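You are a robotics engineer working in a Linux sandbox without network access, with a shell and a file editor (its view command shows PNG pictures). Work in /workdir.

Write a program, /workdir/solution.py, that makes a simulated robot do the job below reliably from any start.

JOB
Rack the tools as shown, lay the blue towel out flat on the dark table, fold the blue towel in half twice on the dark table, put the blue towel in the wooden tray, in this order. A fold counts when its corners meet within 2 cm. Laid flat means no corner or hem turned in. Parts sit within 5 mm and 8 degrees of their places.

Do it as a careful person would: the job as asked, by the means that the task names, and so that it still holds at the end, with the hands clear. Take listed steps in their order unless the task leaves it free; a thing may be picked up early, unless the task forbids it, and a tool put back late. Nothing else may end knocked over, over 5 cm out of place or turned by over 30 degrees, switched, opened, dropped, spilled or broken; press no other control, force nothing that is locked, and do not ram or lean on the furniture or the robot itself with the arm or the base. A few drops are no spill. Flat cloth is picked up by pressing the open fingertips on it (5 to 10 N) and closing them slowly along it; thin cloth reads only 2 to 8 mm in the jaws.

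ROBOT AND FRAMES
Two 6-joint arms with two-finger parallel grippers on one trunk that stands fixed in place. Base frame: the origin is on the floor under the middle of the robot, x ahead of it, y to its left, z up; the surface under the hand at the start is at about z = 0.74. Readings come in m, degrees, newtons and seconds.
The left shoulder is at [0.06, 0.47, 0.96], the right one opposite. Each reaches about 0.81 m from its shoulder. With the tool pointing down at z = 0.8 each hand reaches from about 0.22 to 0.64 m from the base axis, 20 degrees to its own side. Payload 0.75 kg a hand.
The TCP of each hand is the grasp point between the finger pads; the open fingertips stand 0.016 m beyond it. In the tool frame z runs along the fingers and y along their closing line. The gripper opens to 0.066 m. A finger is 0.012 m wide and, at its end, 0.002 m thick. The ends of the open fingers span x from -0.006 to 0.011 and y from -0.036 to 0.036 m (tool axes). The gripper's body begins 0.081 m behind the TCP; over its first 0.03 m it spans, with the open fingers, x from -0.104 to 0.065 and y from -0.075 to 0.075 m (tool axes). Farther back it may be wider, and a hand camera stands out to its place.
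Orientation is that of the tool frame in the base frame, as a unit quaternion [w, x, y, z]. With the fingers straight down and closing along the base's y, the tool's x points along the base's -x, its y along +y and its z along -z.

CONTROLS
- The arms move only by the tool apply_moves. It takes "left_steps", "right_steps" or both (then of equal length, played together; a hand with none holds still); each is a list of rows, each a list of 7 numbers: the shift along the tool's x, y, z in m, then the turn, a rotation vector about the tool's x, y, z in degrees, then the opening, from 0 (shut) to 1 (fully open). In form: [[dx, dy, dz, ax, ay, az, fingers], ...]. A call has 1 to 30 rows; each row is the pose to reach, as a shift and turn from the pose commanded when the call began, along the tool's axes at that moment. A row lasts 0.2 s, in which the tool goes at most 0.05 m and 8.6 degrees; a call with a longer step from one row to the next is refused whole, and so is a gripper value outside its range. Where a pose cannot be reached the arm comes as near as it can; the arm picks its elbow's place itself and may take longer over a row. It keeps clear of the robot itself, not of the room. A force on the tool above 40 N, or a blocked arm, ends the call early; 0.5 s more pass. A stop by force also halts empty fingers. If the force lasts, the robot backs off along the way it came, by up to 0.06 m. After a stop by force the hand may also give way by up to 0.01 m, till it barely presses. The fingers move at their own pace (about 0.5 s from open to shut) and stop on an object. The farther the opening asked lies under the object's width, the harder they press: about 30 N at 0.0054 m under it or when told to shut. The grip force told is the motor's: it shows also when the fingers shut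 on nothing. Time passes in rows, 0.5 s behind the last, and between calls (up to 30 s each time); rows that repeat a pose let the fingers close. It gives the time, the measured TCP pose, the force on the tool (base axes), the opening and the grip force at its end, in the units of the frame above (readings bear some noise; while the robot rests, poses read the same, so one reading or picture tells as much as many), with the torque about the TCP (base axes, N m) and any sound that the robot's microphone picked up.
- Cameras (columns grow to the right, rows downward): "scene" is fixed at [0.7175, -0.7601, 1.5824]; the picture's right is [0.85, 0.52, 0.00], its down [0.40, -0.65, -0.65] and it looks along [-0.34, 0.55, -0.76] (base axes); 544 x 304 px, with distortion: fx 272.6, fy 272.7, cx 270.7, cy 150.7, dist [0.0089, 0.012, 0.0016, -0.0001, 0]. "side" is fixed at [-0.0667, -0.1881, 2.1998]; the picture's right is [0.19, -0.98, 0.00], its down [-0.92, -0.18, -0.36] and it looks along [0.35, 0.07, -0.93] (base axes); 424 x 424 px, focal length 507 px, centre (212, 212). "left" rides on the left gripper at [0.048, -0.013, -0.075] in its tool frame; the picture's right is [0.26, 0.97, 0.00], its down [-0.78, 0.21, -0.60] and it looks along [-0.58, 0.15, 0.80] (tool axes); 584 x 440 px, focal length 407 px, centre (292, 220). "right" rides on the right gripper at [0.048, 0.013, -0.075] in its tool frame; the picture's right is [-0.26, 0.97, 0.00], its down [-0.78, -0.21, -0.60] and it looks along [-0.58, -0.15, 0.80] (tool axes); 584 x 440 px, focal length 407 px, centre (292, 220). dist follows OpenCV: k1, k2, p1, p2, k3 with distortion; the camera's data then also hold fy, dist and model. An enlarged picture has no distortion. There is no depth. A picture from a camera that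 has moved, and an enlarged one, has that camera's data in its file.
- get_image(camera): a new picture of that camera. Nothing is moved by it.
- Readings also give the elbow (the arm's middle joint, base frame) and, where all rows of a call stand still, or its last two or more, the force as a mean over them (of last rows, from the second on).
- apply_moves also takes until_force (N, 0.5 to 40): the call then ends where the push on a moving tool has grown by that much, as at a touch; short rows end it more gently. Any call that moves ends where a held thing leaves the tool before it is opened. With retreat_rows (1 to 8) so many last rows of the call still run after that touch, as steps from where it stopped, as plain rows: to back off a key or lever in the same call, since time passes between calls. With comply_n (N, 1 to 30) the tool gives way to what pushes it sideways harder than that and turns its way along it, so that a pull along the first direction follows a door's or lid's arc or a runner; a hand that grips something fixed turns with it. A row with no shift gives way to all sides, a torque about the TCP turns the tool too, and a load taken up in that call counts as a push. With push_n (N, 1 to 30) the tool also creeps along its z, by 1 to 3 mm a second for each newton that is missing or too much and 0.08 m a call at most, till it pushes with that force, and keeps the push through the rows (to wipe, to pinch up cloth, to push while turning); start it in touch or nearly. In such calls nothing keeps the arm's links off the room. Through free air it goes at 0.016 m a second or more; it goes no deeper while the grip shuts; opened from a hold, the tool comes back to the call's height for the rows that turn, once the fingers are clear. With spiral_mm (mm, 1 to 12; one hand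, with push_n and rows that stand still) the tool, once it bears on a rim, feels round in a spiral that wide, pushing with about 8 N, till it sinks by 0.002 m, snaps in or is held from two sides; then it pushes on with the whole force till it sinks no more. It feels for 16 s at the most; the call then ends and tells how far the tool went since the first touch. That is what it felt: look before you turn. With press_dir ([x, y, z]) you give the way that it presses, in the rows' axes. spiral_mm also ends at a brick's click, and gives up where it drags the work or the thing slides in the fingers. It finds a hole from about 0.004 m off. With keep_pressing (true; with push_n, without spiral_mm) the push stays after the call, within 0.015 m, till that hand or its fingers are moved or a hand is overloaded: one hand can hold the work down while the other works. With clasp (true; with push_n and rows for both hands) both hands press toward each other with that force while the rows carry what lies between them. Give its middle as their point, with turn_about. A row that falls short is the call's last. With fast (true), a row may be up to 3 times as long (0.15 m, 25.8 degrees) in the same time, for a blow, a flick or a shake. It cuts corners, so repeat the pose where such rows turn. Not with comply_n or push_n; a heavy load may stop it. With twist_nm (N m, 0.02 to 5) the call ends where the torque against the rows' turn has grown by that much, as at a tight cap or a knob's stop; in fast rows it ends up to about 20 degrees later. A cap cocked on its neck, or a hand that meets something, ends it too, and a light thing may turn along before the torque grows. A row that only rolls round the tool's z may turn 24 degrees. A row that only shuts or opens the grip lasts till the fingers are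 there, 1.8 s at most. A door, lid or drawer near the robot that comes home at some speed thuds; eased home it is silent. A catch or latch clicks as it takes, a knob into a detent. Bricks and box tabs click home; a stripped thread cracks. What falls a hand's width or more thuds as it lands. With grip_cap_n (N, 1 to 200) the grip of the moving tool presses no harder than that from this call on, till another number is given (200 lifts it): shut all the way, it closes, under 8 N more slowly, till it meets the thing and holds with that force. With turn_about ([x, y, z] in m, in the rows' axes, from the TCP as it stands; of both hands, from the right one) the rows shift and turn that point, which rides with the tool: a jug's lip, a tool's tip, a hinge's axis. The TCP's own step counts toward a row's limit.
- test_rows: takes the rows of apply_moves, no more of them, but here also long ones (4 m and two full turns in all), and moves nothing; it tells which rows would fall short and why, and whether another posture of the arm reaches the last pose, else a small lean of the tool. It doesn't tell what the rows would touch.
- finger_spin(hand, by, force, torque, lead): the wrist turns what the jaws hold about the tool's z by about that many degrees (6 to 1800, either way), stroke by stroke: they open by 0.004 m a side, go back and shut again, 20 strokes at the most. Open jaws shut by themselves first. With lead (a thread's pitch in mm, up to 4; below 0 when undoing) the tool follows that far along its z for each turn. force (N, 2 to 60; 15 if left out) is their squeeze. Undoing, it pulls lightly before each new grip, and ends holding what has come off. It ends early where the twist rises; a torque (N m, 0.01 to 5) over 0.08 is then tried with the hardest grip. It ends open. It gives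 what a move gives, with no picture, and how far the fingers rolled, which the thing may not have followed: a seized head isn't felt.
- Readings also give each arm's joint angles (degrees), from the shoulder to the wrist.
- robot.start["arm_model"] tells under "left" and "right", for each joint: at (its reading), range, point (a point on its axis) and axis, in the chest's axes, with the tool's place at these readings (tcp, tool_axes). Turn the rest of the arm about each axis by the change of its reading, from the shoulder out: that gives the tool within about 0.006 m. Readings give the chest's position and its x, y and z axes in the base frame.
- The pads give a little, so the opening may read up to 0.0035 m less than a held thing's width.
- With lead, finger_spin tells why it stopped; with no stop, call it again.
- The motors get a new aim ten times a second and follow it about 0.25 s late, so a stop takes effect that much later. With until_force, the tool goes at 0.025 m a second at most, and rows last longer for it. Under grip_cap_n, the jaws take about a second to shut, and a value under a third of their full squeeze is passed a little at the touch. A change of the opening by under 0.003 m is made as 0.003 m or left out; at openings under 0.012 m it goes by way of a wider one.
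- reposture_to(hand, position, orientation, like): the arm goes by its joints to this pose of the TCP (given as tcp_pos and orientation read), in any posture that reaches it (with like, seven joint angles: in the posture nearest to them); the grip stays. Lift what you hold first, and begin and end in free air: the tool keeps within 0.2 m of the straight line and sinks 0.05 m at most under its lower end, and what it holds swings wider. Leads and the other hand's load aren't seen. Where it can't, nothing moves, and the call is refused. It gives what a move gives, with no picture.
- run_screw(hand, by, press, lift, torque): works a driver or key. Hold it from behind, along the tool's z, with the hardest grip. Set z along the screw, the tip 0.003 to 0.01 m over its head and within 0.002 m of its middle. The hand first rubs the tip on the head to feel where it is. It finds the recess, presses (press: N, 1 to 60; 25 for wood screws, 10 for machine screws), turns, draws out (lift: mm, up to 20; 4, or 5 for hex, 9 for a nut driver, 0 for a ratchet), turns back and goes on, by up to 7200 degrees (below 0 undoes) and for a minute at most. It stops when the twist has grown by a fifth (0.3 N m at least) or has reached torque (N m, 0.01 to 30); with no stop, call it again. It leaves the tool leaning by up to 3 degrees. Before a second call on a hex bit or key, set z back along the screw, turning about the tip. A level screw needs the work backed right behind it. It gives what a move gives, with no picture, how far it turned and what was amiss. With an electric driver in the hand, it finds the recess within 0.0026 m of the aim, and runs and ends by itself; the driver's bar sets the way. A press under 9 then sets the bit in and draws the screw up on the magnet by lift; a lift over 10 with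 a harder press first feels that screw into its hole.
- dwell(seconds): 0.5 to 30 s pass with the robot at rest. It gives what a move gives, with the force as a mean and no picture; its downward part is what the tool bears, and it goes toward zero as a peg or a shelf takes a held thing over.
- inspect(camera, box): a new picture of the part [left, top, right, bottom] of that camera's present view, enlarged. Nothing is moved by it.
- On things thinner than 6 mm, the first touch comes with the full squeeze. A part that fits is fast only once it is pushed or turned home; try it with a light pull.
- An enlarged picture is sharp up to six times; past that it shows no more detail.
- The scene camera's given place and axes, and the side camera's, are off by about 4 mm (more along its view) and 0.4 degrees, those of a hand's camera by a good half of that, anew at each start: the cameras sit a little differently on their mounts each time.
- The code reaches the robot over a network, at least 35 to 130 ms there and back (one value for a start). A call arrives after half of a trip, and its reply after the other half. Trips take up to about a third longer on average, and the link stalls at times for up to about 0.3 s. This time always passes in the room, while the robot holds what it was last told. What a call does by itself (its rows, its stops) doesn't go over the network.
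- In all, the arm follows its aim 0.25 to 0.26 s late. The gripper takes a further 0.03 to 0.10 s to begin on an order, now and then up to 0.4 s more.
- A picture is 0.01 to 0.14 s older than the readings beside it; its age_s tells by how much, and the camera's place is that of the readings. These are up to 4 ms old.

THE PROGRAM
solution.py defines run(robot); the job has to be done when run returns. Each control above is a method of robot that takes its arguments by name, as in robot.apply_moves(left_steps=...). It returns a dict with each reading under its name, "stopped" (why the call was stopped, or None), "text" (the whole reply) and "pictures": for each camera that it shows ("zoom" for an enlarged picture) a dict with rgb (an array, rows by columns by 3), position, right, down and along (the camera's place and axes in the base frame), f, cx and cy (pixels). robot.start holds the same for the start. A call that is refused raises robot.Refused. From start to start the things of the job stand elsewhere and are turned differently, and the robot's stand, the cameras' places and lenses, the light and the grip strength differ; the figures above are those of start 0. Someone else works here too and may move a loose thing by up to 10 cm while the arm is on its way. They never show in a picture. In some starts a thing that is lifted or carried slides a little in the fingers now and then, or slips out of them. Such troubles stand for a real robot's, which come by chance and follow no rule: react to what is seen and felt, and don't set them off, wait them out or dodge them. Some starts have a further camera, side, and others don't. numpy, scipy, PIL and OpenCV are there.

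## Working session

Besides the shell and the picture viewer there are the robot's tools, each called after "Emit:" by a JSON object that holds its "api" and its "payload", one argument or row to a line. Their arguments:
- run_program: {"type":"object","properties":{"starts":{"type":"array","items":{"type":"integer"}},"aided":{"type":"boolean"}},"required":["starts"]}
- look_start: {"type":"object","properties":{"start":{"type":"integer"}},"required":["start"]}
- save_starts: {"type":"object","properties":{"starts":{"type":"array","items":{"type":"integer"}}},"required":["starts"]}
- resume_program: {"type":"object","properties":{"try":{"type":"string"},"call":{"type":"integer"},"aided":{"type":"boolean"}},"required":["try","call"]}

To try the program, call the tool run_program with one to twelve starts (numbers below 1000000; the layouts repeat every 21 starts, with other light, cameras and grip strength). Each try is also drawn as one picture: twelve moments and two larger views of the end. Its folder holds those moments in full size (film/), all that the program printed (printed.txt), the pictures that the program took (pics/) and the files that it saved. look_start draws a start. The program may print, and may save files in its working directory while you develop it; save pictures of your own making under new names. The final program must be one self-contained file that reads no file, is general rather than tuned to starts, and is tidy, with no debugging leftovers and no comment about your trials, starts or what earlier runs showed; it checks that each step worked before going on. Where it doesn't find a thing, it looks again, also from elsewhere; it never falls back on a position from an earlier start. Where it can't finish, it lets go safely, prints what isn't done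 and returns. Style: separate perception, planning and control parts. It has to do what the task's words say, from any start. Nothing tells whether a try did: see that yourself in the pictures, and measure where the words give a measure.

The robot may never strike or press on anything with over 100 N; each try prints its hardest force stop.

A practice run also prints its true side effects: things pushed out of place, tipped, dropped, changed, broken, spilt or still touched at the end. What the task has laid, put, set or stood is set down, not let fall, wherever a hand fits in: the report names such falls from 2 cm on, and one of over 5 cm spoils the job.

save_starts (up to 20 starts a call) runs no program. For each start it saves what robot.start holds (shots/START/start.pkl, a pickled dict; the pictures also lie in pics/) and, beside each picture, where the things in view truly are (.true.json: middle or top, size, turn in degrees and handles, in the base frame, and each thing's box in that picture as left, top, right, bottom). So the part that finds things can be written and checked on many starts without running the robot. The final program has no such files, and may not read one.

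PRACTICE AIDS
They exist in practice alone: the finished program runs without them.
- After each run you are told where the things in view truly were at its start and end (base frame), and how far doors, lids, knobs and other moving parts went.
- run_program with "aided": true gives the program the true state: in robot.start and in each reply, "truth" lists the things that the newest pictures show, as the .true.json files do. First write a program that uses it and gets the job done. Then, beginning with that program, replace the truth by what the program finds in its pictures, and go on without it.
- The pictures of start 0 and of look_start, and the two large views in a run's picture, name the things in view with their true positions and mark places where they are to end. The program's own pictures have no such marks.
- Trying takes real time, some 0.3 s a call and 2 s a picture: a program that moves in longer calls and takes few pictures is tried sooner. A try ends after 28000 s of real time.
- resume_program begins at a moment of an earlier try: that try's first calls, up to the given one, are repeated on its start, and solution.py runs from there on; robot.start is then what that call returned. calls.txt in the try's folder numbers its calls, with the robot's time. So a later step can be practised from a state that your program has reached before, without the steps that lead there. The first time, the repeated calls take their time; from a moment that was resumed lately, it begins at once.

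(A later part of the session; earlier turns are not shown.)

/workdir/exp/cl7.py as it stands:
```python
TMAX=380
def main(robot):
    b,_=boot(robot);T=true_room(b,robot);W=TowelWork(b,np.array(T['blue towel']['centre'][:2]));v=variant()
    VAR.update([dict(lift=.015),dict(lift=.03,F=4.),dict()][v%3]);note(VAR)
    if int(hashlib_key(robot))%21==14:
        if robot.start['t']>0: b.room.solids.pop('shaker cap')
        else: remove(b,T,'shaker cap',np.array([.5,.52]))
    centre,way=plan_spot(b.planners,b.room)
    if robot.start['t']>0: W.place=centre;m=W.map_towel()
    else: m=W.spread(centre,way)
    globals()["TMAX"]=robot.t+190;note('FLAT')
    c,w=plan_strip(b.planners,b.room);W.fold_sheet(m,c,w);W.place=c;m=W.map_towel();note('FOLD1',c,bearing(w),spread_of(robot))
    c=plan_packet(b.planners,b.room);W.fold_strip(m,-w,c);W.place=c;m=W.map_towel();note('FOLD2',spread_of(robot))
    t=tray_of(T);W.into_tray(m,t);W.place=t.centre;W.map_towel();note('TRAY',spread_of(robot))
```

```bash
cd /workdir && wc -l src/*.py exp/dev*.py exp/cl7.py exp/f2.py && cat src/r_towel.py
```

```text
   297 src/a_geometry.py
   224 src/b_views.py
   114 src/c_things.py
   190 src/d_thing_sight.py
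   211 src/e_towel_sight.py
   174 src/g_planning.py
   125 src/h_towel_plan.py
    96 src/i_rack_plan.py
   272 src/m_control.py
    93 src/p_survey.py
   261 src/q_rack.py
   390 src/r_towel.py
    54 exp/dev.py
     8 exp/dev2.py
    70 exp/dev3.py
    14 exp/cl7.py
    19 exp/f2.py
  2612 total
# ======================================================================================
# Control: the towel
# ======================================================================================

class TowelWork:
    """Spreads, folds and puts away the towel."""

    def __init__(self, body, place):
        self.body, self.arms, self.planners, self.room = body, body.arms, body.planners, body.room
        self.place = place
        self.inner = {}
        self.misses = []

    def holds(self, hand):
        return self.arms[hand].grip == 0 and self.arms[hand].width > 0.001

    def park(self, *hands):
        goals = {}
        for hand in hands:
            model, place = self.body.models[hand], np.array([0.36, SIDE[hand] * 0.34, 1.06])
            goals[hand] = model.inverse(Pose(place, attitude(model.heading(place), 10.0)))
        self.body.travel({hand: goal for hand, goal in goals.items() if np.abs(goal - self.arms[hand].command).max() > 1.0})

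    def view_from_above(self, hand, place, distance, avoid=()):
        spot = at_height(place, TABLE_Z)
        goal = self.planners[hand].viewpoint(spot, distance, 10.0, avoid=avoid)
        if goal is None:
            return None
        self.body.travel({hand: goal}, hold=2, grips={hand: MAX_OPENING})
        return self.body.look(hand)

    def map_towel(self, hands=HANDS, least=2):
        """Look at the towel from above till its whole outline is seen."""
        views, target = [], self.place
        for _ in range(5):
            hand = min(hands, key=lambda h: length(target - self.body.models[h].shoulder[:2]) + 0.1 * sum(v.model.hand == h for v in views))
            if OTHER[hand] in hands and length(self.arms[OTHER[hand]].pose.p[:2] - target) < 0.25:
                self.park(OTHER[hand])
            view = self.view_from_above(hand, target, 0.40, [v.pose.p for v in views])
            if view is None:
                break
            views.append(view)
            towel = TowelMap(views)
            if not towel.found:
                continue
            self.place, unseen = towel.centre, towel.unseen_rim()
            if len(unseen) < 10 and len(views) >= least:
                break
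            target = towel.centre if len(unseen) < 10 else (towel.centre + unseen[np.argmax(length(unseen - towel.centre))]) / 2
        towel = TowelMap(views)
        note('MAP area %.3f misfit %.4f' % (towel.area / TOWEL_LONG / TOWEL_SHORT, towel.misfit(towel.rectangle().size)), towel.rectangle().size, [round(c.flaw, 1) for c in towel.corners()], corners(self.body.robot))  #DEV
        return towel

    def work_fingers(self, hands, openings, force, inward, **how):
        """Take the pressing fingers through these openings while the hands go so far toward their inner fingers."""
        first = self.arms[next(iter(hands))].grip
        t = (openings - first) / (openings[-1] - first + 1e-9)
        quiver = np.outer(np.arange(len(t)) % 2, np.eye(6)[5]) * 0.6 * (inward == 0)
        rows = {hand: resampled(self.arms[hand].model.straight(self.arms[hand].command, self.aim_inward(hand, inward)), t) + quiver for hand in hands}
        self.body.play(rows, dict.fromkeys(hands, openings), **self.body.pushing(hands, force), **how)

    def inward(self, hand):
        return self.inner[hand] * unit(self.arms[hand].aim.R[:2, 1])

    def aim_inward(self, hand, distance):
        return Pose(self.arms[hand].aim.p + at_height(distance * self.inward(hand), 0.0), self.arms[hand].aim.R)

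    def close_on_cloth(self, targets, force, anchored, opening=PINCH_OPENING):
        """From just above the targets: press the open fingertips on the cloth and close them slowly along it."""
        for height in (0.01, -0.001):
            self.body.settle({hand: raised(t, height) for hand, t in targets.items()}, grips=dict.fromkeys(targets, opening))
        self.body.press(targets, force, 4)
        for hand in targets: show(self.body, hand, 'pressed %s' % (self.arms[hand].pose.p - targets[hand].p))  #DEV
        self.work_fingers(targets, np.append(np.linspace(opening, 0.0, 9)[1:], [0.0] * 3), force, anchored * opening / 2, grip_cap_n=CLOTH_SQUEEZE)
        for cap in (0.8 * CLOTH_SQUEEZE, CLOTH_SQUEEZE):
            weak = [hand for hand in targets if self.holds(hand) and self.arms[hand].squeeze < 0.5 * CLOTH_SQUEEZE]
            if weak:
                self.body.set_grips(dict.fromkeys(weak, 0.0), grip_cap_n=cap)
        note('pinched', *['%s %.1f/%.0f' % (h, self.arms[h].width * 1e3, self.arms[h].squeeze) for h in targets])  #DEV

    def hover(self, pinches):
        """Bring the open hands over their pinches; returns the tool poses on the cloth."""
        if pinches is None:
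            note('no pinch plan')  #DEV
            raise Slip
        targets = {hand: self.body.models[hand].forward(pinch.posture) for hand, pinch in pinches.items()}
        self.inner.update({hand: pinch.inner for hand, pinch in pinches.items()})
        close = len(targets) == 2 and length(targets["left"].p - targets["right"].p) < 0.2
        for back, aside, height in [(0.02, 0.08, 0.09)] * bool(close) + [(0.0, 0.0, 0.06)]:
            self.body.travel({hand: self.body.models[hand].inverse(Pose(t.p + [-back, aside * SIDE[hand], height], t.R)) for hand, t in targets.items()},
                             hold=1, grips=dict.fromkeys(pinches, PINCH_OPENING), gap=0.02)
        return targets

    def pinch(self, targets, anchored=False):
        """Pinch the cloth below the hands; a hand that gets none of it tries again, with more weight on one finger."""
        self.body.settle({hand: raised(t, 0.028) for hand, t in targets.items()})
        for force, lean in ((8.0, 0.0), (10.0, 1.0), (10.0, -1.0)):
            self.close_on_cloth({hand: Pose(t.p, t.R @ turn(0, lean)) for hand, t in targets.items()}, force, anchored)
            for hand in targets: self.body.look(hand)  #DEV
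            targets = {hand: t for hand, t in targets.items() if not self.holds(hand)}
            if not targets:
                return
            self.open_on_cloth(targets, anchored * PINCH_OPENING / 2)
            self.body.lift(targets, 0.04)
        self.misses += [t.p[:2] for t in targets.values()]
        raise Slip

    def plan(self, places, **how):
        busy = any(self.holds(hand) for hand in HANDS if hand not in places)
        return plan_pinches(self.planners, places, other=None if busy else False, **how)

    def pinch_corner(self, hand, corner, later_turn=0.0):
        self.pinch(self.hover(self.plan({hand: (corner.place + GRIP_MIDDLE * corner.inward, corner.inward, 0.0, later_turn)})))

    def lower(self, hands, height, shift=np.zeros(2), floor=CLOTH_Z):
        """Bring the fingertips down to this height over the floor."""
        self.body.settle({hand: tool_at(at_height(self.arms[hand].fingertip[:2] + shift, floor + height), self.arms[hand].pose.R) for hand in hands})

    def open_on_cloth(self, hands, outward):
        """Opened while they press and go so far outward, the fingers pull their pleat smooth again."""
        self.work_fingers(hands, np.append(np.linspace(0.012, PINCH_OPENING, 7), PINCH_OPENING), 5.0, -outward, grip_cap_n=NO_CAP)

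    def let_go(self, hands):
        """Open the fingers and draw them up."""
        self.body.set_grips(dict.fromkeys(hands, 0.025), grip_cap_n=NO_CAP)
        self.body.lift(hands, 0.09)

    def land_corners(self):
        """Come down inward, so that the free tips trail and lie outward; then smooth the corners and let go."""
        for height, inward in ((0.012, 0.016), (-0.001, 0.002)):
            self.body.settle({hand: tool_at(at_height(arm.fingertip[:2] + inward * self.inward(hand), CLOTH_Z + height), arm.pose.R)
                              for hand, arm in self.arms.items()})
        self.body.press(HANDS, 5.0, 3)
        note('laid', corners(self.body.robot) if self.body.look('scene') else 0, [(self.arms[h].fingertip[:2] * 1e3).round() for h in HANDS])  #DEV
        self.open_on_cloth(HANDS, PINCH_OPENING / 2 + 0.018)
        self.body.lift(HANDS, 0.09)

    def yaws(self, turned=0.0):
        return {hand: yaw_of(arm.aim.R) + turned for hand, arm in self.arms.items()}

    def carry(self, middle, z, apart, yaws, speed=0.15, hold=0, upright=False):
        """Bring the hands either side of the middle, so far apart from right to left; their distance changes evenly."""
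        goals = plan_holds(self.planners, {hand: at_height(middle + SIDE[hand] * apart / 2, z) for hand in yaws}, yaws, upright)
        paths = {hand: self.body.models[hand].glide(self.arms[hand].command, goal) for hand, goal in goals.items()}
        if len(goals) == 2:
            t = np.linspace(0.0, 1.0, PATH_POINTS)[:, None]
            tools = {hand: self.body.models[hand].forward(paths[hand]) for hand in HANDS}
            left, right = (tools[hand].p + tools[hand].R @ FINGERTIP for hand in HANDS)
            span = unit(left - right) * ((1 - t) * length(left[0] - right[0]) + t * length(apart))
            paths = {hand: self.body.models[hand].glide(paths[hand][0], goals[hand], (left + right + SIDE[hand] * span) / 2 - tools[hand].R @ FINGERTIP)
                     for hand in HANDS}
        self.body.follow(paths, speed, hold)
        if not all(self.holds(hand) for hand in goals):
            note('LOST')  #DEV
            raise Slip

    def lay(self, yaws, end, way, drop, apart=np.zeros(2), run_in=0.06, floor=CLOTH_Z, wipe=False, corners_held=False):
        """Let the cloth hang by its drop, then draw it down along the way so that the hands stop about the end."""
        hands = sorted(yaws)
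        tips = np.array([self.arms[hand].fingertip[:2] for hand in hands])
        start = end - (drop + run_in) * way
        stations = [(start, drop + 0.06, apart), (start + 0.2 * run_in * way, drop + 0.005, apart), (end - drop * way, drop - 0.02, apart)]
        if wipe:
            start, abreast = end - way * (end[0] - BEFORE_TABLE) / way[0], np.array([0.0, length(apart)])
            height = min(drop - 0.05, length(end - start) - 0.11)
            stations = [(start, drop + 0.08, abreast), (start, height, abreast), (end - (height + 0.025) * way, height, apart)]
        span = unit(tips[0] - tips[-1]) * min(length(tips[0] - tips[-1]), length(apart))
        for height, speed in ((0.05, 0.1), (drop + 0.09, 0.18)):
            self.carry(tips.mean(0), floor + height, span, {hand: self.yaws()[hand] for hand in hands}, speed)
        for n, (middle, height, span) in enumerate(stations):
            turned = wrap(bearing(span) - bearing(apart))
            self.carry(middle, floor + height, span, {hand: yaw + turned for hand, yaw in yaws.items()}, 0.12 if n else 0.15, hold=0 if n else 3)
            if n == 0: note('hung', corners(self.body.robot) if self.body.look('scene') else 0)  #DEV
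        if corners_held:
            self.carry(end - 0.01 * way, floor + 0.04, apart, yaws, 0.10, upright=True)
            return
        self.carry(end - 0.02 * way, floor + 0.025, apart, yaws, 0.10, upright=True)
        self.lower(hands, 0.007, 0.02 * way, floor)
        note('down', corners(self.body.robot) if self.body.look('scene') else 0, [(self.arms[h].fingertip[:2] * 1e3).round() for h in hands])  #DEV

    def set_down(self, centre):
        """Put on the table whatever the hands still hold, and open them."""
        idle = [hand for hand in HANDS if not self.holds(hand)]
        for hand in idle:
            if self.arms[hand].grip == 0 or self.arms[hand].fingertip[2] < TABLE_Z + 0.03:
                self.let_go([hand])
        for hand in HANDS:
            arm = self.arms[hand]
            if self.holds(hand) and arm.fingertip[2] > TABLE_Z + 0.08:
                self.park(*idle)
                with suppress(Slip):
                    for z in (max(arm.fingertip[2], TABLE_Z + 0.40), TABLE_Z + 0.04):
                        self.carry(centre + [0.03, 0.05 * SIDE[hand]], z, np.zeros(2), {hand: self.yaws()[hand]})
            if arm.grip == 0:
                self.let_go([hand])

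    def pick_heap(self, towel):
        """Pinch an outer tip of the heap with the right hand."""
        rim = towel.outline[::6]
        share, inward, _ = towel.around(rim)
        places = rim + 0.04 * inward
        cost = 12.0 * share + sum(2.0 * (length(places - miss) < 0.04) for miss in self.misses)
        found = self.plan({"right": (places, inward, cost)})
        if found is None:
            raise Trouble("the towel is out of reach")
        self.park("left")
        self.pinch(self.hover(found))

    def hang_and_draw(self, tip, way):
        """Let the towel hang from the right hand, then draw it over the table's edge so that its lowest tip trails."""
        arm, none = self.arms["right"], np.zeros(2)
        shoulder, here = arm.model.shoulder[:2], arm.fingertip[:2]
        entry = tip - way * (tip[0] - BEFORE_TABLE) / way[0]
        self.carry(shoulder + unit(here - shoulder) * min(length(here - shoulder), 0.58), 1.20, none, {"right": self.yaws()["right"]}, 0.2)
        for place, z in ((entry, 1.19), (entry, 1.04), (tip + 0.06 * way, 1.04), (tip + 0.38 * way, 0.775)):
            self.carry(place, z, none, {"right": bearing(way) + 90.0 * np.sign(self.inner["right"])}, 0.18)
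        self.lower(["right"], 0.006, 0.015 * way)

    def trailing_corner(self, target, way):
        """The far end of the towel that the right hand has drawn out, as the left hand's camera shows it."""
        views = []
        for _ in range(3):
            views.append(self.view_from_above("left", target, 0.30, [v.pose.p for v in views]))
            if views[-1] is None:
                break
            towel = TowelMap(views)
            if not towel.found:
                target = target + 0.08 * way
                continue
            target = towel.outline[np.argmax(length(towel.outline - self.arms["right"].fingertip[:2]))]
            tip = towel.tip_near(target, 0.02)
            if tip is not None:
                return towel.corner(tip)
        raise Slip

    def hold_two_points(self, towel):
        """Draw the towel out by tip after tip till a true corner trails, and take that with the left hand as well."""
        tip, way = plan_lane(self.planners, self.room)
        self.pick_heap(towel)
        for worst in (2.8, 3.5, np.inf):
            self.hang_and_draw(tip, way)
            corner = self.trailing_corner(tip + 0.03 * way, way)
            reach = length(corner.place - self.arms["right"].fingertip[:2])
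            note('tip', corner, reach, corners(self.body.robot))  #DEV
            if reach > 0.29 and corner.flaw < worst:
                self.pinch_corner("left", corner, wrap(-90.0 - bearing(corner.inward)))
                return corner
            self.let_go(["right"])
            self.park("left")
            self.pinch_corner("right", corner)
        raise Slip

    def wing_corner(self, expected):
        """The true corner near this place whose long edge runs to the left hand."""
        views, held = [], self.arms["left"].fingertip[:2]
        for _ in range(2):
            views.append(self.view_from_above("right", expected, 0.30, [v.pose.p for v in views]))
            towel = views[-1] and TowelMap(views)
            if not (towel and towel.found):
                break
            note('wing', towel.corners(), expected, corners(self.body.robot))  #DEV
            for corner in sorted(towel.corners(), key=lambda c: c.flaw):
                if corner.flaw < 1.6 and length(corner.place - held) > 0.26 and corner.long_edge @ unit(held - corner.place) > 0.85:
                    return corner
        raise Slip

    def open_out(self, towel, centre, way):
        """Lay the towel doubled between two far points, take both ends of a long edge and lay it again from those."""
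        corner = self.hold_two_points(towel)
        sideways = across(way)
        handed = np.sign(across(corner.inward) @ corner.long_edge)
        trailing = handed * way  # the wing with the long edge falls on this side, on top of the other
        line = (self.arms["right"].fingertip - self.arms["left"].fingertip)[:2]
        slant = np.clip(handed * wrap(bearing(corner.long_edge) - bearing(line)), 10.0, 45.0)
        edge_yaw = self.yaws()["left"] + wrap(bearing(-sideways) - bearing(corner.long_edge))
        yaws = {"left": edge_yaw + handed * slant, "right": bearing(sideways) - 90.0 * np.sign(self.inner["right"])}
        span = min(length(line) + 0.012, TOWEL_DIAGONAL - 2 * GRIP_DEPTH)
        self.lay(yaws, centre - 0.10 * trailing, -trailing, 0.21, span * sideways, wipe=handed < 0)
        self.let_go(["right"])
        wing = self.wing_corner(self.arms["left"].fingertip[:2] + 0.32 * direction(bearing(-sideways) + handed * slant))
        turned = wrap(bearing(sideways) - bearing(wing.long_edge))
        self.pinch_corner("right", wing, turned)
        self.lay_flat({"left": edge_yaw, "right": self.yaws(turned)["right"]}, centre, trailing, TOWEL_LONG)

    def lay_flat(self, yaws, centre, way, hem):
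        """Lay the towel down from the two hands that hold this length of a long edge."""
        drop = np.hypot(TOWEL_SHORT - GRIP_INSET, TOWEL_LONG - hem)
        apart = (hem - 2 * GRIP_INSET) * across(way) * np.sign(way[0])
        self.lay(yaws, centre + (drop - TOWEL_SHORT / 2) * way, way, drop, apart, wipe=way[0] > 0, corners_held=True)
        self.land_corners()

    def lay_again(self, towel, centre, way):
        """Take the best open stretch of a long edge by its ends, and lay the towel down from it with the same face up.

        Returns False if there is no such stretch within reach.
        """
        hems = [hem for hem in towel.hems() if hem.length > 0.25]
        note('hems', [(h.length, [(e.place, e.flaw) for e in h.ends]) for h in hems])  #DEV
        for hem in sorted(hems, key=lambda h: 0.02 * sum(end.flaw for end in h.ends) - min(h.length, TOWEL_LONG)):
            ends = dict(zip(HANDS, sorted(hem.ends, key=lambda end: -end.place @ across(way))))
            turns = {hand: wrap(bearing(-SIDE[hand] * across(way)) - bearing(end.long_edge)) for hand, end in ends.items()}
            found = self.plan({hand: (end.place + GRIP_MIDDLE * end.inward, end.inward, 0.0, turns[hand]) for hand, end in ends.items()}, anchored=True)
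            if found is None:
                continue
            self.pinch(self.hover(found), anchored=True)
            forward = np.sign(across(ends["left"].long_edge) @ -ends["left"].inward)
            self.lay_flat({hand: self.yaws(turns[hand])[hand] for hand in HANDS}, centre, forward * way, min(hem.length, TOWEL_LONG))
            return True
        return False

    def spread(self, centre, way):
        """Work the towel till it lies flat, and return its map."""
        relaid_at, shortfall = 0.0, 0.015
        for _ in range(12):
            towel = self.map_towel()
            if towel.is_flat(shortfall):
                return towel
            share = towel.area / (TOWEL_LONG * TOWEL_SHORT)
            shortfall = min(shortfall + 0.005 * (share > 0.96), 0.025)
            hopeful = share > 0.9 or share > max(0.55, relaid_at + 0.03)
            with suppress(Slip):
                relaid_at = share
                if not (hopeful and self.lay_again(towel, centre, way)):
                    relaid_at = 0.0
                    self.open_out(towel, centre, way)
            self.set_down(centre)
            self.place = centre
        raise Trouble("the towel does not come to lie flat")

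    def hover_over_line(self, ends, way):
        """Bring a hand over each end of a line, to pinch along the way; returns the targets and the span from right to left."""
        plans = [(self.plan({"left": (left, way), "right": (right, way)}, slack=0.0), left - right) for left, right in (ends, ends[::-1])]
        found, apart = min(plans, key=lambda plan: sum(pinch.cost for pinch in plan[0].values()) if plan[0] else np.inf)
        return self.hover(found), apart

    def lay_doubled(self, size, apart, centre, onward):
        """Draw down cloth of this length that hangs by its middle line, so that its halves lie on each other."""
        note('gathered', corners(self.body.robot), spread_of(self.body.robot))  #DEV
        drop = (size - PINCH_OPENING) / 2
        yaws = self.yaws(wrap(bearing(across(onward)) - bearing(apart)))
        self.lay(yaws, centre + (drop - size / 4) * onward, onward, drop, length(apart) * across(onward), wipe=True)
        self.let_go(HANDS)

    def fold_sheet(self, towel, centre, onward):
        """Fold the flat towel lengthwise; its middle stripe guides the pinches."""
        box = towel.rectangle()
        along, way = box.axes
        targets, apart = self.hover_over_line([towel.middle_line(box.centre + side * (box.size[0] / 2 - 0.025) * along, way) for side in (1, -1)], way)
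        bias = towel.middle_from_stripe(way)
        for hand, target in targets.items():
            step = way_to_stripe([self.body.look(hand)], (target.p + target.R @ FINGERTIP)[:2], way)
            note('stripe', hand, step, bias)  #DEV
            if step is not None:
                targets[hand] = Pose(target.p + at_height((step + bias) * way, 0.0), target.R)
        self.pinch(targets)
        self.lay_doubled(box.size[1], apart, centre, onward)

    def fold_strip(self, towel, open_side, centre):
        """Fold the strip across. The hand at its closed edge raises a ridge of both layers, which the other then takes."""
        box = towel.rectangle()
        way, outward = box.axes[0], box.axes[1] * np.sign(box.axes[1] @ open_side)
        ends = [towel.middle_line(box.centre + step * outward, way) for step in (box.size[1] / 2 - 0.028, 0.015 - box.size[1] / 2)]
        targets, apart = self.hover_over_line(ends, way)
        second, first = HANDS if apart @ outward > 0 else HANDS[::-1]
        self.body.settle({second: raised(targets[second], 0.04)})
        self.pinch({first: targets[first]})
        if VAR.get('lift'): self.lower([first], VAR['lift'])  #DEV
        self.body.look(second); note('first', corners(self.body.robot))  #DEV
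        self.close_on_cloth({second: targets[second]}, VAR.get('F', 8.0), False, VAR.get('open', PINCH_OPENING))
        self.body.look(second)  #DEV
        self.lay_doubled(box.size[0], apart, centre, direction(0.0))

    def into_tray(self, towel, tray):
        """Take the folded towel by its last fold and draw it over the tray's rim."""
        box = towel.rectangle()
        outward = box.axes[0] * np.sign(box.axes[0][0])
        edge = towel.middle_line(box.centre + (box.size[0] / 2 - 0.03) * outward, across(outward)) + 0.03 * outward
        self.park("left")
        self.pinch(self.hover(self.plan({"right": (edge - 0.02 * outward, -outward)}, slack=0.0, anchored=True)), anchored=True)
        arm, drop, none = self.arms["right"], TOWEL_LONG / 2 - 0.025, np.zeros(2)
        yaw = min((bearing(tray.axes[0]) + side for side in (-90.0, 90.0)), key=lambda yaw: abs(wrap(yaw - arm.model.heading(tray.centre))))
        way = tray.axes[0] * np.sign(tray.axes[0][1])
        rim = tray.centre - 0.12 * way
        for height in (0.05, drop + 0.10):
            self.carry(arm.fingertip[:2] - 0.3 * min(height, 0.1) * outward, TABLE_Z + height, none, {"right": self.yaws()["right"]})
        for along, height in ((-0.04, drop + 0.09), (-0.04, drop + 0.015), (0.10, 0.09), (0.18, 0.035)):
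            self.carry(rim + along * way, TABLE_Z + height, none, {"right": yaw}, hold=2 * (along < 0))
            note('tray', corners(self.body.robot) if self.body.look('scene') else 0)  #DEV
        self.lower(["right"], 0.008, 0.01 * way, TABLE_Z + 0.008)
        self.let_go(["right"])
```

```bash
cd /workdir && cat src/h_towel_plan.py src/e_towel_sight.py
```

```text
# ======================================================================================
# Planning: where and how to work the towel
# ======================================================================================

PINCH_OPENING = 0.056
CLOTH_SQUEEZE = 15.0
GRIP_DEPTH = 0.082  # from a corner's tip to the inner finger
GRIP_MIDDLE = GRIP_DEPTH - PINCH_OPENING / 2
TILT_CREEP = 0.00012  # for each degree of tilt, pressed fingers end so much farther out
GRIP_INSET = GRIP_DEPTH * np.sqrt(0.5)
BEFORE_TABLE = TABLE_FRONT - 0.04  # cloth that hangs here is wiped straight by the table's edge as it is drawn on

# A posture on the cloth, and the side (along the tool's y) of the inner finger.
Pinch = namedtuple("Pinch", "posture inner cost")


def beyond_reach(planner, places, reach):
    return np.maximum(length(places - planner.model.shoulder[:2]) - reach, 0.0)


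def plan_lane(planners, room):
    """A free strip along which the right hand can draw out the towel: where its tip is to end, and the direction."""
    x, y, angle = options(np.arange(0.33, 0.44, 0.01), np.arange(-0.12, 0.20, 0.01), np.arange(-60.0, -19.0, 5.0))
    tip, way = np.stack([x, y], -1), direction(angle)
    entry = tip - way * ((x - BEFORE_TABLE) / way[:, 0])[:, None]
    strip = entry[:, None] + np.linspace(0.0, 1.0, 14)[:, None] * (tip + 0.39 * way - entry)[:, None]
    cost = np.maximum(0.10 - room.distance(at_height(strip, TABLE_Z), ["base plate"]), 0.0).max(-1)
    cost += 2.0 * (beyond_reach(planners["right"], entry, 0.70) + beyond_reach(planners["right"], strip[:, -1], 0.66)
                   + beyond_reach(planners["left"], tip + 0.06 * way, 0.58))
    best = np.argmin(cost + 0.01 * np.abs(angle + 45.0) / 20 + 0.05 * length(tip - [0.36, 0.04]))
    return tip[best], way[best]


def laying_cost(planners, room, centre, way, depth, width, inset):
    """How awkward it is to draw cloth of this size to each place, with the hands so far in from its far corners."""
    half = np.array([depth, width]) / 2
    entry = centre - way * ((centre[:, 0] - TABLE_FRONT) / way[:, 0])[:, None]
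    cost = 2.0 * room.crowding(centre, way, half, 0.04) + 0.5 * room.crowding(entry, np.tile([1.0, 0.0], (len(way), 1)), (0.06, half[1]), 0.03)
    cost += (np.maximum(TABLE_FRONT + 0.03 - centre[:, 0] + np.abs(way) @ half, 0.0) / 0.025) ** 2
    for hand in HANDS:
        hold = centre + (half[0] - inset) * way + SIDE[hand] * (half[1] - inset) * across(way)
        cost += (beyond_reach(planners[hand], hold, 0.56) / 0.06) ** 2 + room.crowding(hold, way, 0.0, 0.10, over=0.85)
    return cost


def plan_spot(planners, room):
    """Middle of the place for the flat towel, and the way from its near to its far long edge."""
    x, y, angle = options(np.arange(0.40, 0.51, 0.005), np.arange(-0.20, 0.16, 0.01), np.arange(-30.0, 31.0, 5.0))
    centre, way = np.stack([x, y], -1), direction(angle)
    cost = laying_cost(planners, room, centre, way, TOWEL_SHORT + 0.01, TOWEL_LONG + 0.01, GRIP_INSET)
    cost += 0.1 * room.crowding(centre, way, (0.75 * TOWEL_SHORT, TOWEL_LONG / 2), 0.08)
    best = np.argmin(cost + 0.05 * np.abs(angle) / 30 + 0.2 * length(centre - [0.43, -0.02]))
    return centre[best], way[best]


def pinch_choices(planner, places, inward, cost=0.0, later_turn=0.0, slack=25.0, anchored=False, z=CLOTH_Z, **how):
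    """Postures for a pinch at one of the places that closes about along the inward way, the best first.

    The fingers start either side of the place and meet there; if anchored, they meet where the inner one starts.
    """
    places, inward = np.atleast_2d(places), np.atleast_2d(inward)
    index, flip, off, tilt = options(np.arange(len(places)), (-90.0, 90.0), np.unique(np.linspace(-slack, slack, 11)), np.arange(-24.0, 43.0, 6.0))
    closing = bearing(inward)[index] + off
    follow = direction(closing) * anchored * PINCH_OPENING / 2
    creep = direction(closing + flip) * TILT_CREEP * tilt[:, None]
    poses = tool_at(at_height(places[index] - creep, z), attitude(closing + flip, tilt))
    roll = wrap(closing + flip - planner.model.heading(places[index]))
    cost = (np.broadcast_to(cost, len(places))[index] + np.abs(off) / 20 + np.abs(tilt) / 30 + np.abs(roll) / 200
            + np.maximum(np.maximum(np.abs(roll), np.abs(roll + later_turn)) - 110.0, 0.0) / 20)
    cost += 10.0 * (planner.usable(Pose(poses.p + at_height(follow, 0.0), poses.R))[1] < 0)
    return [Pinch(choice.posture, -np.sign(flip[choice.index]), choice.cost)
            for choice in planner.ranked(poses, cost, gap=0.006, most=40, opening=PINCH_OPENING, touch_table=True, **how)]


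def plan_pinches(planners, places, **how):
    """A Pinch for each hand at its (places, inward ways[, cost, later turn]), or None."""
    return choose_together(planners, {hand: pinch_choices(planners[hand], *place, **how) for hand, place in places.items()})


def hold_choices(planner, place, yaw, slack, upright):
    """Postures with the fingertips at the place and about this yaw; if upright, both tips are at the same height."""
    heading, now = planner.model.heading(place), planner.arm.aim.R[:, 2]
    off, toward, angle = options(np.linspace(-slack, slack, 5), (0.0, 180.0) if upright else np.arange(-80.0, 81.0, 20.0), np.arange(0.0, 100.0, 6.0))
    poses = tool_at(place, tipped(yaw + off, toward + (yaw + off if upright else heading), angle))
    cost = np.abs(off) / 15 + angle / 40 + length(poses.R[:, :, 2] - now) * 2.0
    return planner.ranked(poses, cost, gap=0.005, most=60, touch_table=True, other=False)


def plan_holds(planners, places, yaws, upright=False):
    """Postures in which the hands hold the cloth at these places."""
    for slack, level in ((10.0, upright), (10.0, False), (60.0, False)):
        found = choose_together(planners, {hand: hold_choices(planners[hand], places[hand], yaw, slack, level) for hand, yaw in yaws.items()})
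        if found is not None:
            return {hand: choice.posture for hand, choice in found.items()}
    note("no hold", places, yaws, {h: len(hold_choices(planners[h], places[h], yaws[h], 60.0, False)) for h in yaws})  #DEV
    raise Trouble("the arms cannot hold the towel there")


def plan_strip(planners, room):
    """Middle of the place for the once folded towel, and the way from its open edge to its fold.

    Both hands have to reach its middle line, one behind the other, also if it comes to lie a little off.
    """
    x, y, angle = options(np.arange(0.35, 0.47, 0.01), np.arange(-0.14, 0.15, 0.01), np.arange(-40.0, 41.0, 5.0))
    centre, way = np.stack([x, y], -1), direction(angle)
    cost = laying_cost(planners, room, centre, way, TOWEL_SHORT / 2 + 0.01, TOWEL_LONG + 0.01, 0.025)
    far_side = np.where(y + 0.003 * angle > 0, 1.0, -1.0)
    for hand in HANDS:
        cost += (beyond_reach(planners[hand], centre + (0.05 * SIDE[hand] * far_side)[:, None] * way, 0.53) / 0.05) ** 2
    cost += (np.maximum(30.0 - angle * far_side, 0.0) / 25) ** 2
    for i in np.argsort(cost)[:60]:
        side = far_side[i] * 0.045 * way[i]
        if all(plan_pinches(planners, {hand: (centre[i] + off + SIDE[hand] * side, across(way[i])) for hand in HANDS}, slack=0.0, other=False)
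               for off in ([0.015, 0.015], [0.015, -0.015])):
            return centre[i], way[i]
    return centre[np.argmin(cost)], way[np.argmin(cost)]


def plan_packet(planners, room):
    """Middle of the place for the twice folded towel, which is drawn straight ahead, and the right hand takes from there."""
    centre = np.stack(options([0.38], np.arange(-0.12, 0.10, 0.01)), -1)
    cost = laying_cost(planners, room, centre, np.tile([1.0, 0.0], (len(centre), 1)), TOWEL_LONG / 2, TOWEL_SHORT / 2 + 0.04, 0.04)
    return centre[np.argmin(cost + (beyond_reach(planners["right"], centre + [TOWEL_LONG / 4, 0.0], 0.54) / 0.05) ** 2)]


# ======================================================================================
# Perception: the towel
# ======================================================================================

TOWEL_LONG, TOWEL_SHORT = 0.365, 0.265
TOWEL_DIAGONAL = float(np.hypot(TOWEL_LONG, TOWEL_SHORT))
CLOTH_Z = TABLE_Z + 0.002


def disc(radius):
    return cv2.getStructuringElement(cv2.MORPH_ELLIPSE, (2 * int(round(radius)) + 1,) * 2)


def largest_part(mask):
    labels, count = ndimage.label(mask)
    return labels == 1 + np.argmax(np.bincount(labels.ravel())[1:]) if count else mask > 0


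def warmth(view):
    """Logarithm of red over blue at each pixel."""
    rgb = cv2.GaussianBlur(view.rgb.astype(np.float32), (0, 0), 0.6) + 8.0
    return np.log(rgb[..., 0] / rgb[..., 2])


def blue_part(view):
    rgb = cv2.GaussianBlur(view.rgb.astype(np.float32), (0, 0), 1.0)
    blue = (warmth(view) < -0.1) & (rgb[..., 2] > rgb[..., 1]) & (rgb[..., 2] > 35)
    return cv2.morphologyEx(blue.astype(np.uint8), cv2.MORPH_OPEN, disc(1))


def cloth_part(view, distance):
    """Pixels of the towel where it lies about so far off against the table, and how white each pixel is (0 to 1)."""
    per_metre = view.K[0, 0] / distance
    blue, warm = blue_part(view), warmth(view)
    body = cv2.morphologyEx(blue, cv2.MORPH_CLOSE, disc(0.008 * per_metre))
    near = cv2.dilate(body, disc(0.010 * per_metre))
    stripes = (cv2.erode(body - blue, disc(1)) & view.clear) > 0
    ground = ((cv2.dilate(near, disc(0.015 * per_metre)) - near) & view.clear) > 0
    if stripes.sum() < 20 or ground.sum() < 20:
        return body, np.zeros_like(warm)
    white = np.median(warm[stripes])
    pale = warm < (white + np.median(warm[ground])) / 2
    darkest = cv2.erode(cv2.GaussianBlur(warm, (0, 0), 1.0), disc(0.009 * per_metre))
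    return (cv2.morphologyEx(body | (near & pale), cv2.MORPH_OPEN, disc(1)),
            np.clip((warm - darkest) / np.maximum(white - darkest, 0.08), 0.0, 1.0))


def way_to_stripe(views, place, way):
    """How far along the way from this place the nearest white stripe lies; None if none shows."""
    steps = np.arange(-0.05, 0.05, 0.0005)
    spots = at_height(place + steps[:, None, None] * way + np.linspace(-0.008, 0.012, 6)[:, None] * across(way), CLOTH_Z)
    view = max(views, key=lambda v: v.sees(spots).mean())
    profile = view.sample(warmth(view), view.project(spots)[0]).mean(1)
    ridge = ndimage.gaussian_filter1d(profile, 5.0) - ndimage.gaussian_filter1d(profile, 25.0)
    best = np.argmax(ridge * (np.abs(steps) < 0.021))
    return steps[best] if view.sees(spots[max(best - 20, 0):best + 20]).mean() > 0.9 and abs(steps[best]) < 0.02 else None


Tip = namedtuple("Tip", "place inward angle")
Corner = namedtuple("Corner", "place inward long_edge flaw")
Hem = namedtuple("Hem", "ends length")
Rectangle = namedtuple("Rectangle", "centre axes size")


class TowelMap:
    """The towel's outline on the table, from one or more views."""

    def __init__(self, views, z=CLOTH_Z, chart=Chart((0.20, -0.90), (1.0, 0.55), 0.0015)):
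        self.views, self.chart = views, chart
        votes, weights = np.zeros((2,) + chart.shape, np.float32)
        self.whiteness, best = np.zeros((2,) + chart.shape, np.float32)
        places = chart.places()
        for view in views:
            height = view.pose.p[2] - z
            weight = view.coverage(chart, z, 0.5) * (height ** 2 / (height ** 2 + length(places - view.pose.p[:2]) ** 2)) ** 4
            cloth, whiteness = cloth_part(view, 1.15 * height)
            votes += weight * view.flatten(cloth * 255, chart, z) / 255.0
            self.whiteness[weight > best] = view.flatten(whiteness, chart, z)[weight > best]
            best = np.maximum(best, weight)
            weights += weight
        self.seen = weights > 0
        self.mask = ndimage.binary_fill_holes(largest_part(votes > 0.55 * weights))
        self.area = self.mask.sum() * chart.step ** 2
        self.found = self.area > 0.001
        if self.found:
            contour = max(cv2.findContours(self.mask.astype(np.uint8), cv2.RETR_EXTERNAL, cv2.CHAIN_APPROX_NONE)[0], key=len)
            self.outline = chart.place(contour[:, 0, ::-1])
            self.centre = places[self.mask].mean(0)

    def unseen_rim(self):
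        """Places next to the outline that no view shows."""
        rim = cv2.dilate(self.mask.astype(np.uint8), disc(5)) > 0
        return self.chart.place(np.argwhere(rim & ~self.seen))

    def around(self, places, radius=0.03):
        """Within the radius of each place: the share of cloth, the way toward it and the share that is seen."""
        offsets = (np.argwhere(disc(8)) - 8) * radius / 8
        spots = np.asarray(places)[..., None, :] + offsets
        cloth = self.chart.sample(self.mask, spots)
        return cloth.mean(-1), unit(cloth @ offsets), self.chart.sample(self.seen, spots).mean(-1)

    def tips(self):
        """The pointed places of the outline that are in full view, sharpest first."""
        share, inward, seen = self.around(self.outline)
        share = ndimage.gaussian_filter1d(share, 1.5, mode="wrap")
        peaks = (share == ndimage.minimum_filter1d(share, int(0.04 / self.chart.step), mode="wrap")) & (share < 0.42) & (seen > 0.8)
        return sorted((Tip(self.outline[i], inward[i], 360.0 * share[i]) for i in np.flatnonzero(peaks)), key=lambda c: c.angle)

    def tip_near(self, place, reach):
        return min((c for c in self.tips() if length(c.place - place) < reach), key=lambda c: length(c.place - place), default=None)

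    def stripes_near(self, place):
        """The direction of the stripes on the cloth round this place."""
        chart = Chart.around(place, 0.045, 0.001)
        inside = cv2.erode((self.chart.sample(self.mask, chart.places()) > 0.9).astype(np.uint8), disc(3))
        total = 0j
        for view in self.views:
            shade = cv2.GaussianBlur(view.flatten(warmth(view), chart, CLOTH_Z), (0, 0), 1.0)
            slope = np.gradient(shade, axis=0) + 1j * np.gradient(shade, axis=1)
            total += (slope ** 2)[(inside & cv2.erode(view.coverage(chart).astype(np.uint8), disc(3))) > 0].sum()
        return across(direction(np.degrees(np.angle(total)) / 2))

    def corner(self, tip):
        """The tip as a corner of the towel. Its flaw is under 1 if it looks like a true one that lies flat."""
        first = np.argmin(length(self.outline - tip.place))
        middles, edges, crooked = [], [], []
        for step in (1, -1):
            run = self.outline[(first + step * np.arange(45)) % len(self.outline)]
            run = run[np.abs(length(run - tip.place) - 0.029) < 0.021]
            if len(run) < 5:
                return Corner(tip.place, tip.inward, across(tip.inward), np.inf)
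            middles.append(run.mean(0))
            edge = np.linalg.svd(run - middles[-1])[2][0]
            edges.append(edge * np.sign(edge @ (middles[-1] - tip.place)))
            crooked.append(np.std(run @ across(edge)))
        normals = across(np.array(edges))
        meeting = np.linalg.lstsq(normals, (normals * middles).sum(1), rcond=None)[0]
        stripes = self.stripes_near(tip.place + 0.035 * tip.inward)
        skew = np.abs(normals @ stripes)
        flaws = (abs(edges[0] @ edges[1]) / 0.3, skew.min() / 0.25, length(meeting - tip.place) / 0.008, max(crooked) / 0.0018)
        return Corner(meeting if flaws[2] < 1 else tip.place, unit(edges[0] + edges[1]), edges[np.argmin(skew)], max(flaws))

    def corners(self):
        return [self.corner(tip) for tip in self.tips()]

    def hems(self):
        """The stretches of the outline where a long edge lies open: a stripe runs along it at a set depth."""
        rim = ndimage.gaussian_filter1d(self.outline, 2.0, axis=0, mode="wrap")
        along = unit(np.roll(rim, -5, 0) - np.roll(rim, 5, 0))
        inward = across(along) * np.sign(self.chart.sample(self.mask, rim + 0.006 * across(along)).mean() - 0.5)
        depths = np.arange(0.001, 0.028, 0.001)
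        white = self.chart.sample(self.whiteness, rim[:, None] + depths[:, None] * inward[:, None]) > 0.5
        deepest = (white * depths).max(1)
        corners = [c for c in self.corners() if c.flaw < 1.3]
        hems = [Hem([a, b], length(a.place - b.place)) for a, b in combinations(corners, 2)
                if abs(length(a.place - b.place) - TOWEL_LONG) < 0.03
                and min(a.long_edge @ unit(b.place - a.place), b.long_edge @ unit(a.place - b.place)) > 0.9
                and across(a.long_edge) @ a.inward * (across(b.long_edge) @ b.inward) < 0]
        for low, high in ((0.0015, 0.008), (0.0095, 0.018)):
            good = ndimage.median_filter((deepest > low) & (deepest < high), 25, mode="wrap")
            order = np.roll(np.arange(len(rim)), -np.argmin(good))
            for (part,) in ndimage.find_objects(ndimage.label(good[order])[0]):
                run = order[part]
                if len(run) < 60:
                    continue
                ends = []
                for piece in (run[:24], run[:-25:-1]):
                    edge = unit(rim[piece[-1]] - rim[piece[6]])
                    rough = Corner(rim[piece[0]], unit(edge + unit(inward[piece[6:]].mean(0))), edge, 2.0)
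                    ends.append(next((c for c in corners if length(c.place - rough.place) < 0.035 and c.long_edge @ edge > 0.9), rough))
                line = np.concatenate([[ends[0].place], rim[run[20:-20:10]], [ends[1].place]])
                hems.append(Hem(ends, length(np.diff(line, axis=0)).sum()))
        return hems

    def gaps(self, places):
        """How far these places are from the outline."""
        return length(np.asarray(places)[..., None, :] - self.outline).min(-1)

    def misfit(self, size):
        """How far the outline is from being a rectangle of this size, the longer side first."""
        box = self.rectangle()
        return max(np.abs(box.size - size).max(), self.gaps(box.centre + (square_rim(21) * box.size) @ box.axes).max())

    def is_flat(self, shortfall):
        """Whether the whole towel shows, with four square corners and edges that lack no more than so much."""
        box = self.rectangle()
        corners = self.outline[((self.outline - box.centre) @ box.axes.T @ [[1, 1, -1, -1], [1, -1, -1, 1]]).argmax(0)]
        share, _, seen = self.around(corners, 0.02)
        edges = length(corners - np.roll(corners, -1, 0)) - [TOWEL_SHORT, TOWEL_LONG] * 2
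        return self.area > 0.96 * TOWEL_LONG * TOWEL_SHORT and share.max() < 0.375 and seen.min() > 0.75 and edges.min() > -shortfall

    def middle_line(self, place, way):
        """The middle of the cloth on the line through this place."""
        steps = np.arange(-0.25, 0.25, 0.001)
        line = place + steps[:, None] * way
        cloth = self.chart.sample(self.mask, line[:, None] + np.linspace(-0.015, 0.015, 7)[:, None] * across(way)).mean(1)
        return cloth @ line / cloth.sum()

    def middle_from_stripe(self, way):
        """How far along the way the towel's middle line lies from the stripe next to it."""
        found = [way_to_stripe(self.views, self.middle_line(self.centre + side * across(way), way), way) for side in np.linspace(-0.1, 0.1, 7)]
        return np.clip(-np.median([step for step in found if step is not None] or 0.0), -0.004, 0.004)

    def rectangle(self):
        """The smallest rectangle round the outline; its first axis is the longer one."""
        centre, size, angle = cv2.minAreaRect(self.outline.astype(np.float32))
        if size[0] < size[1]:
            size, angle = size[::-1], angle + 90.0
        return Rectangle(np.array(centre), turn(2, angle)[:2, :2].T, np.array(size))
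```

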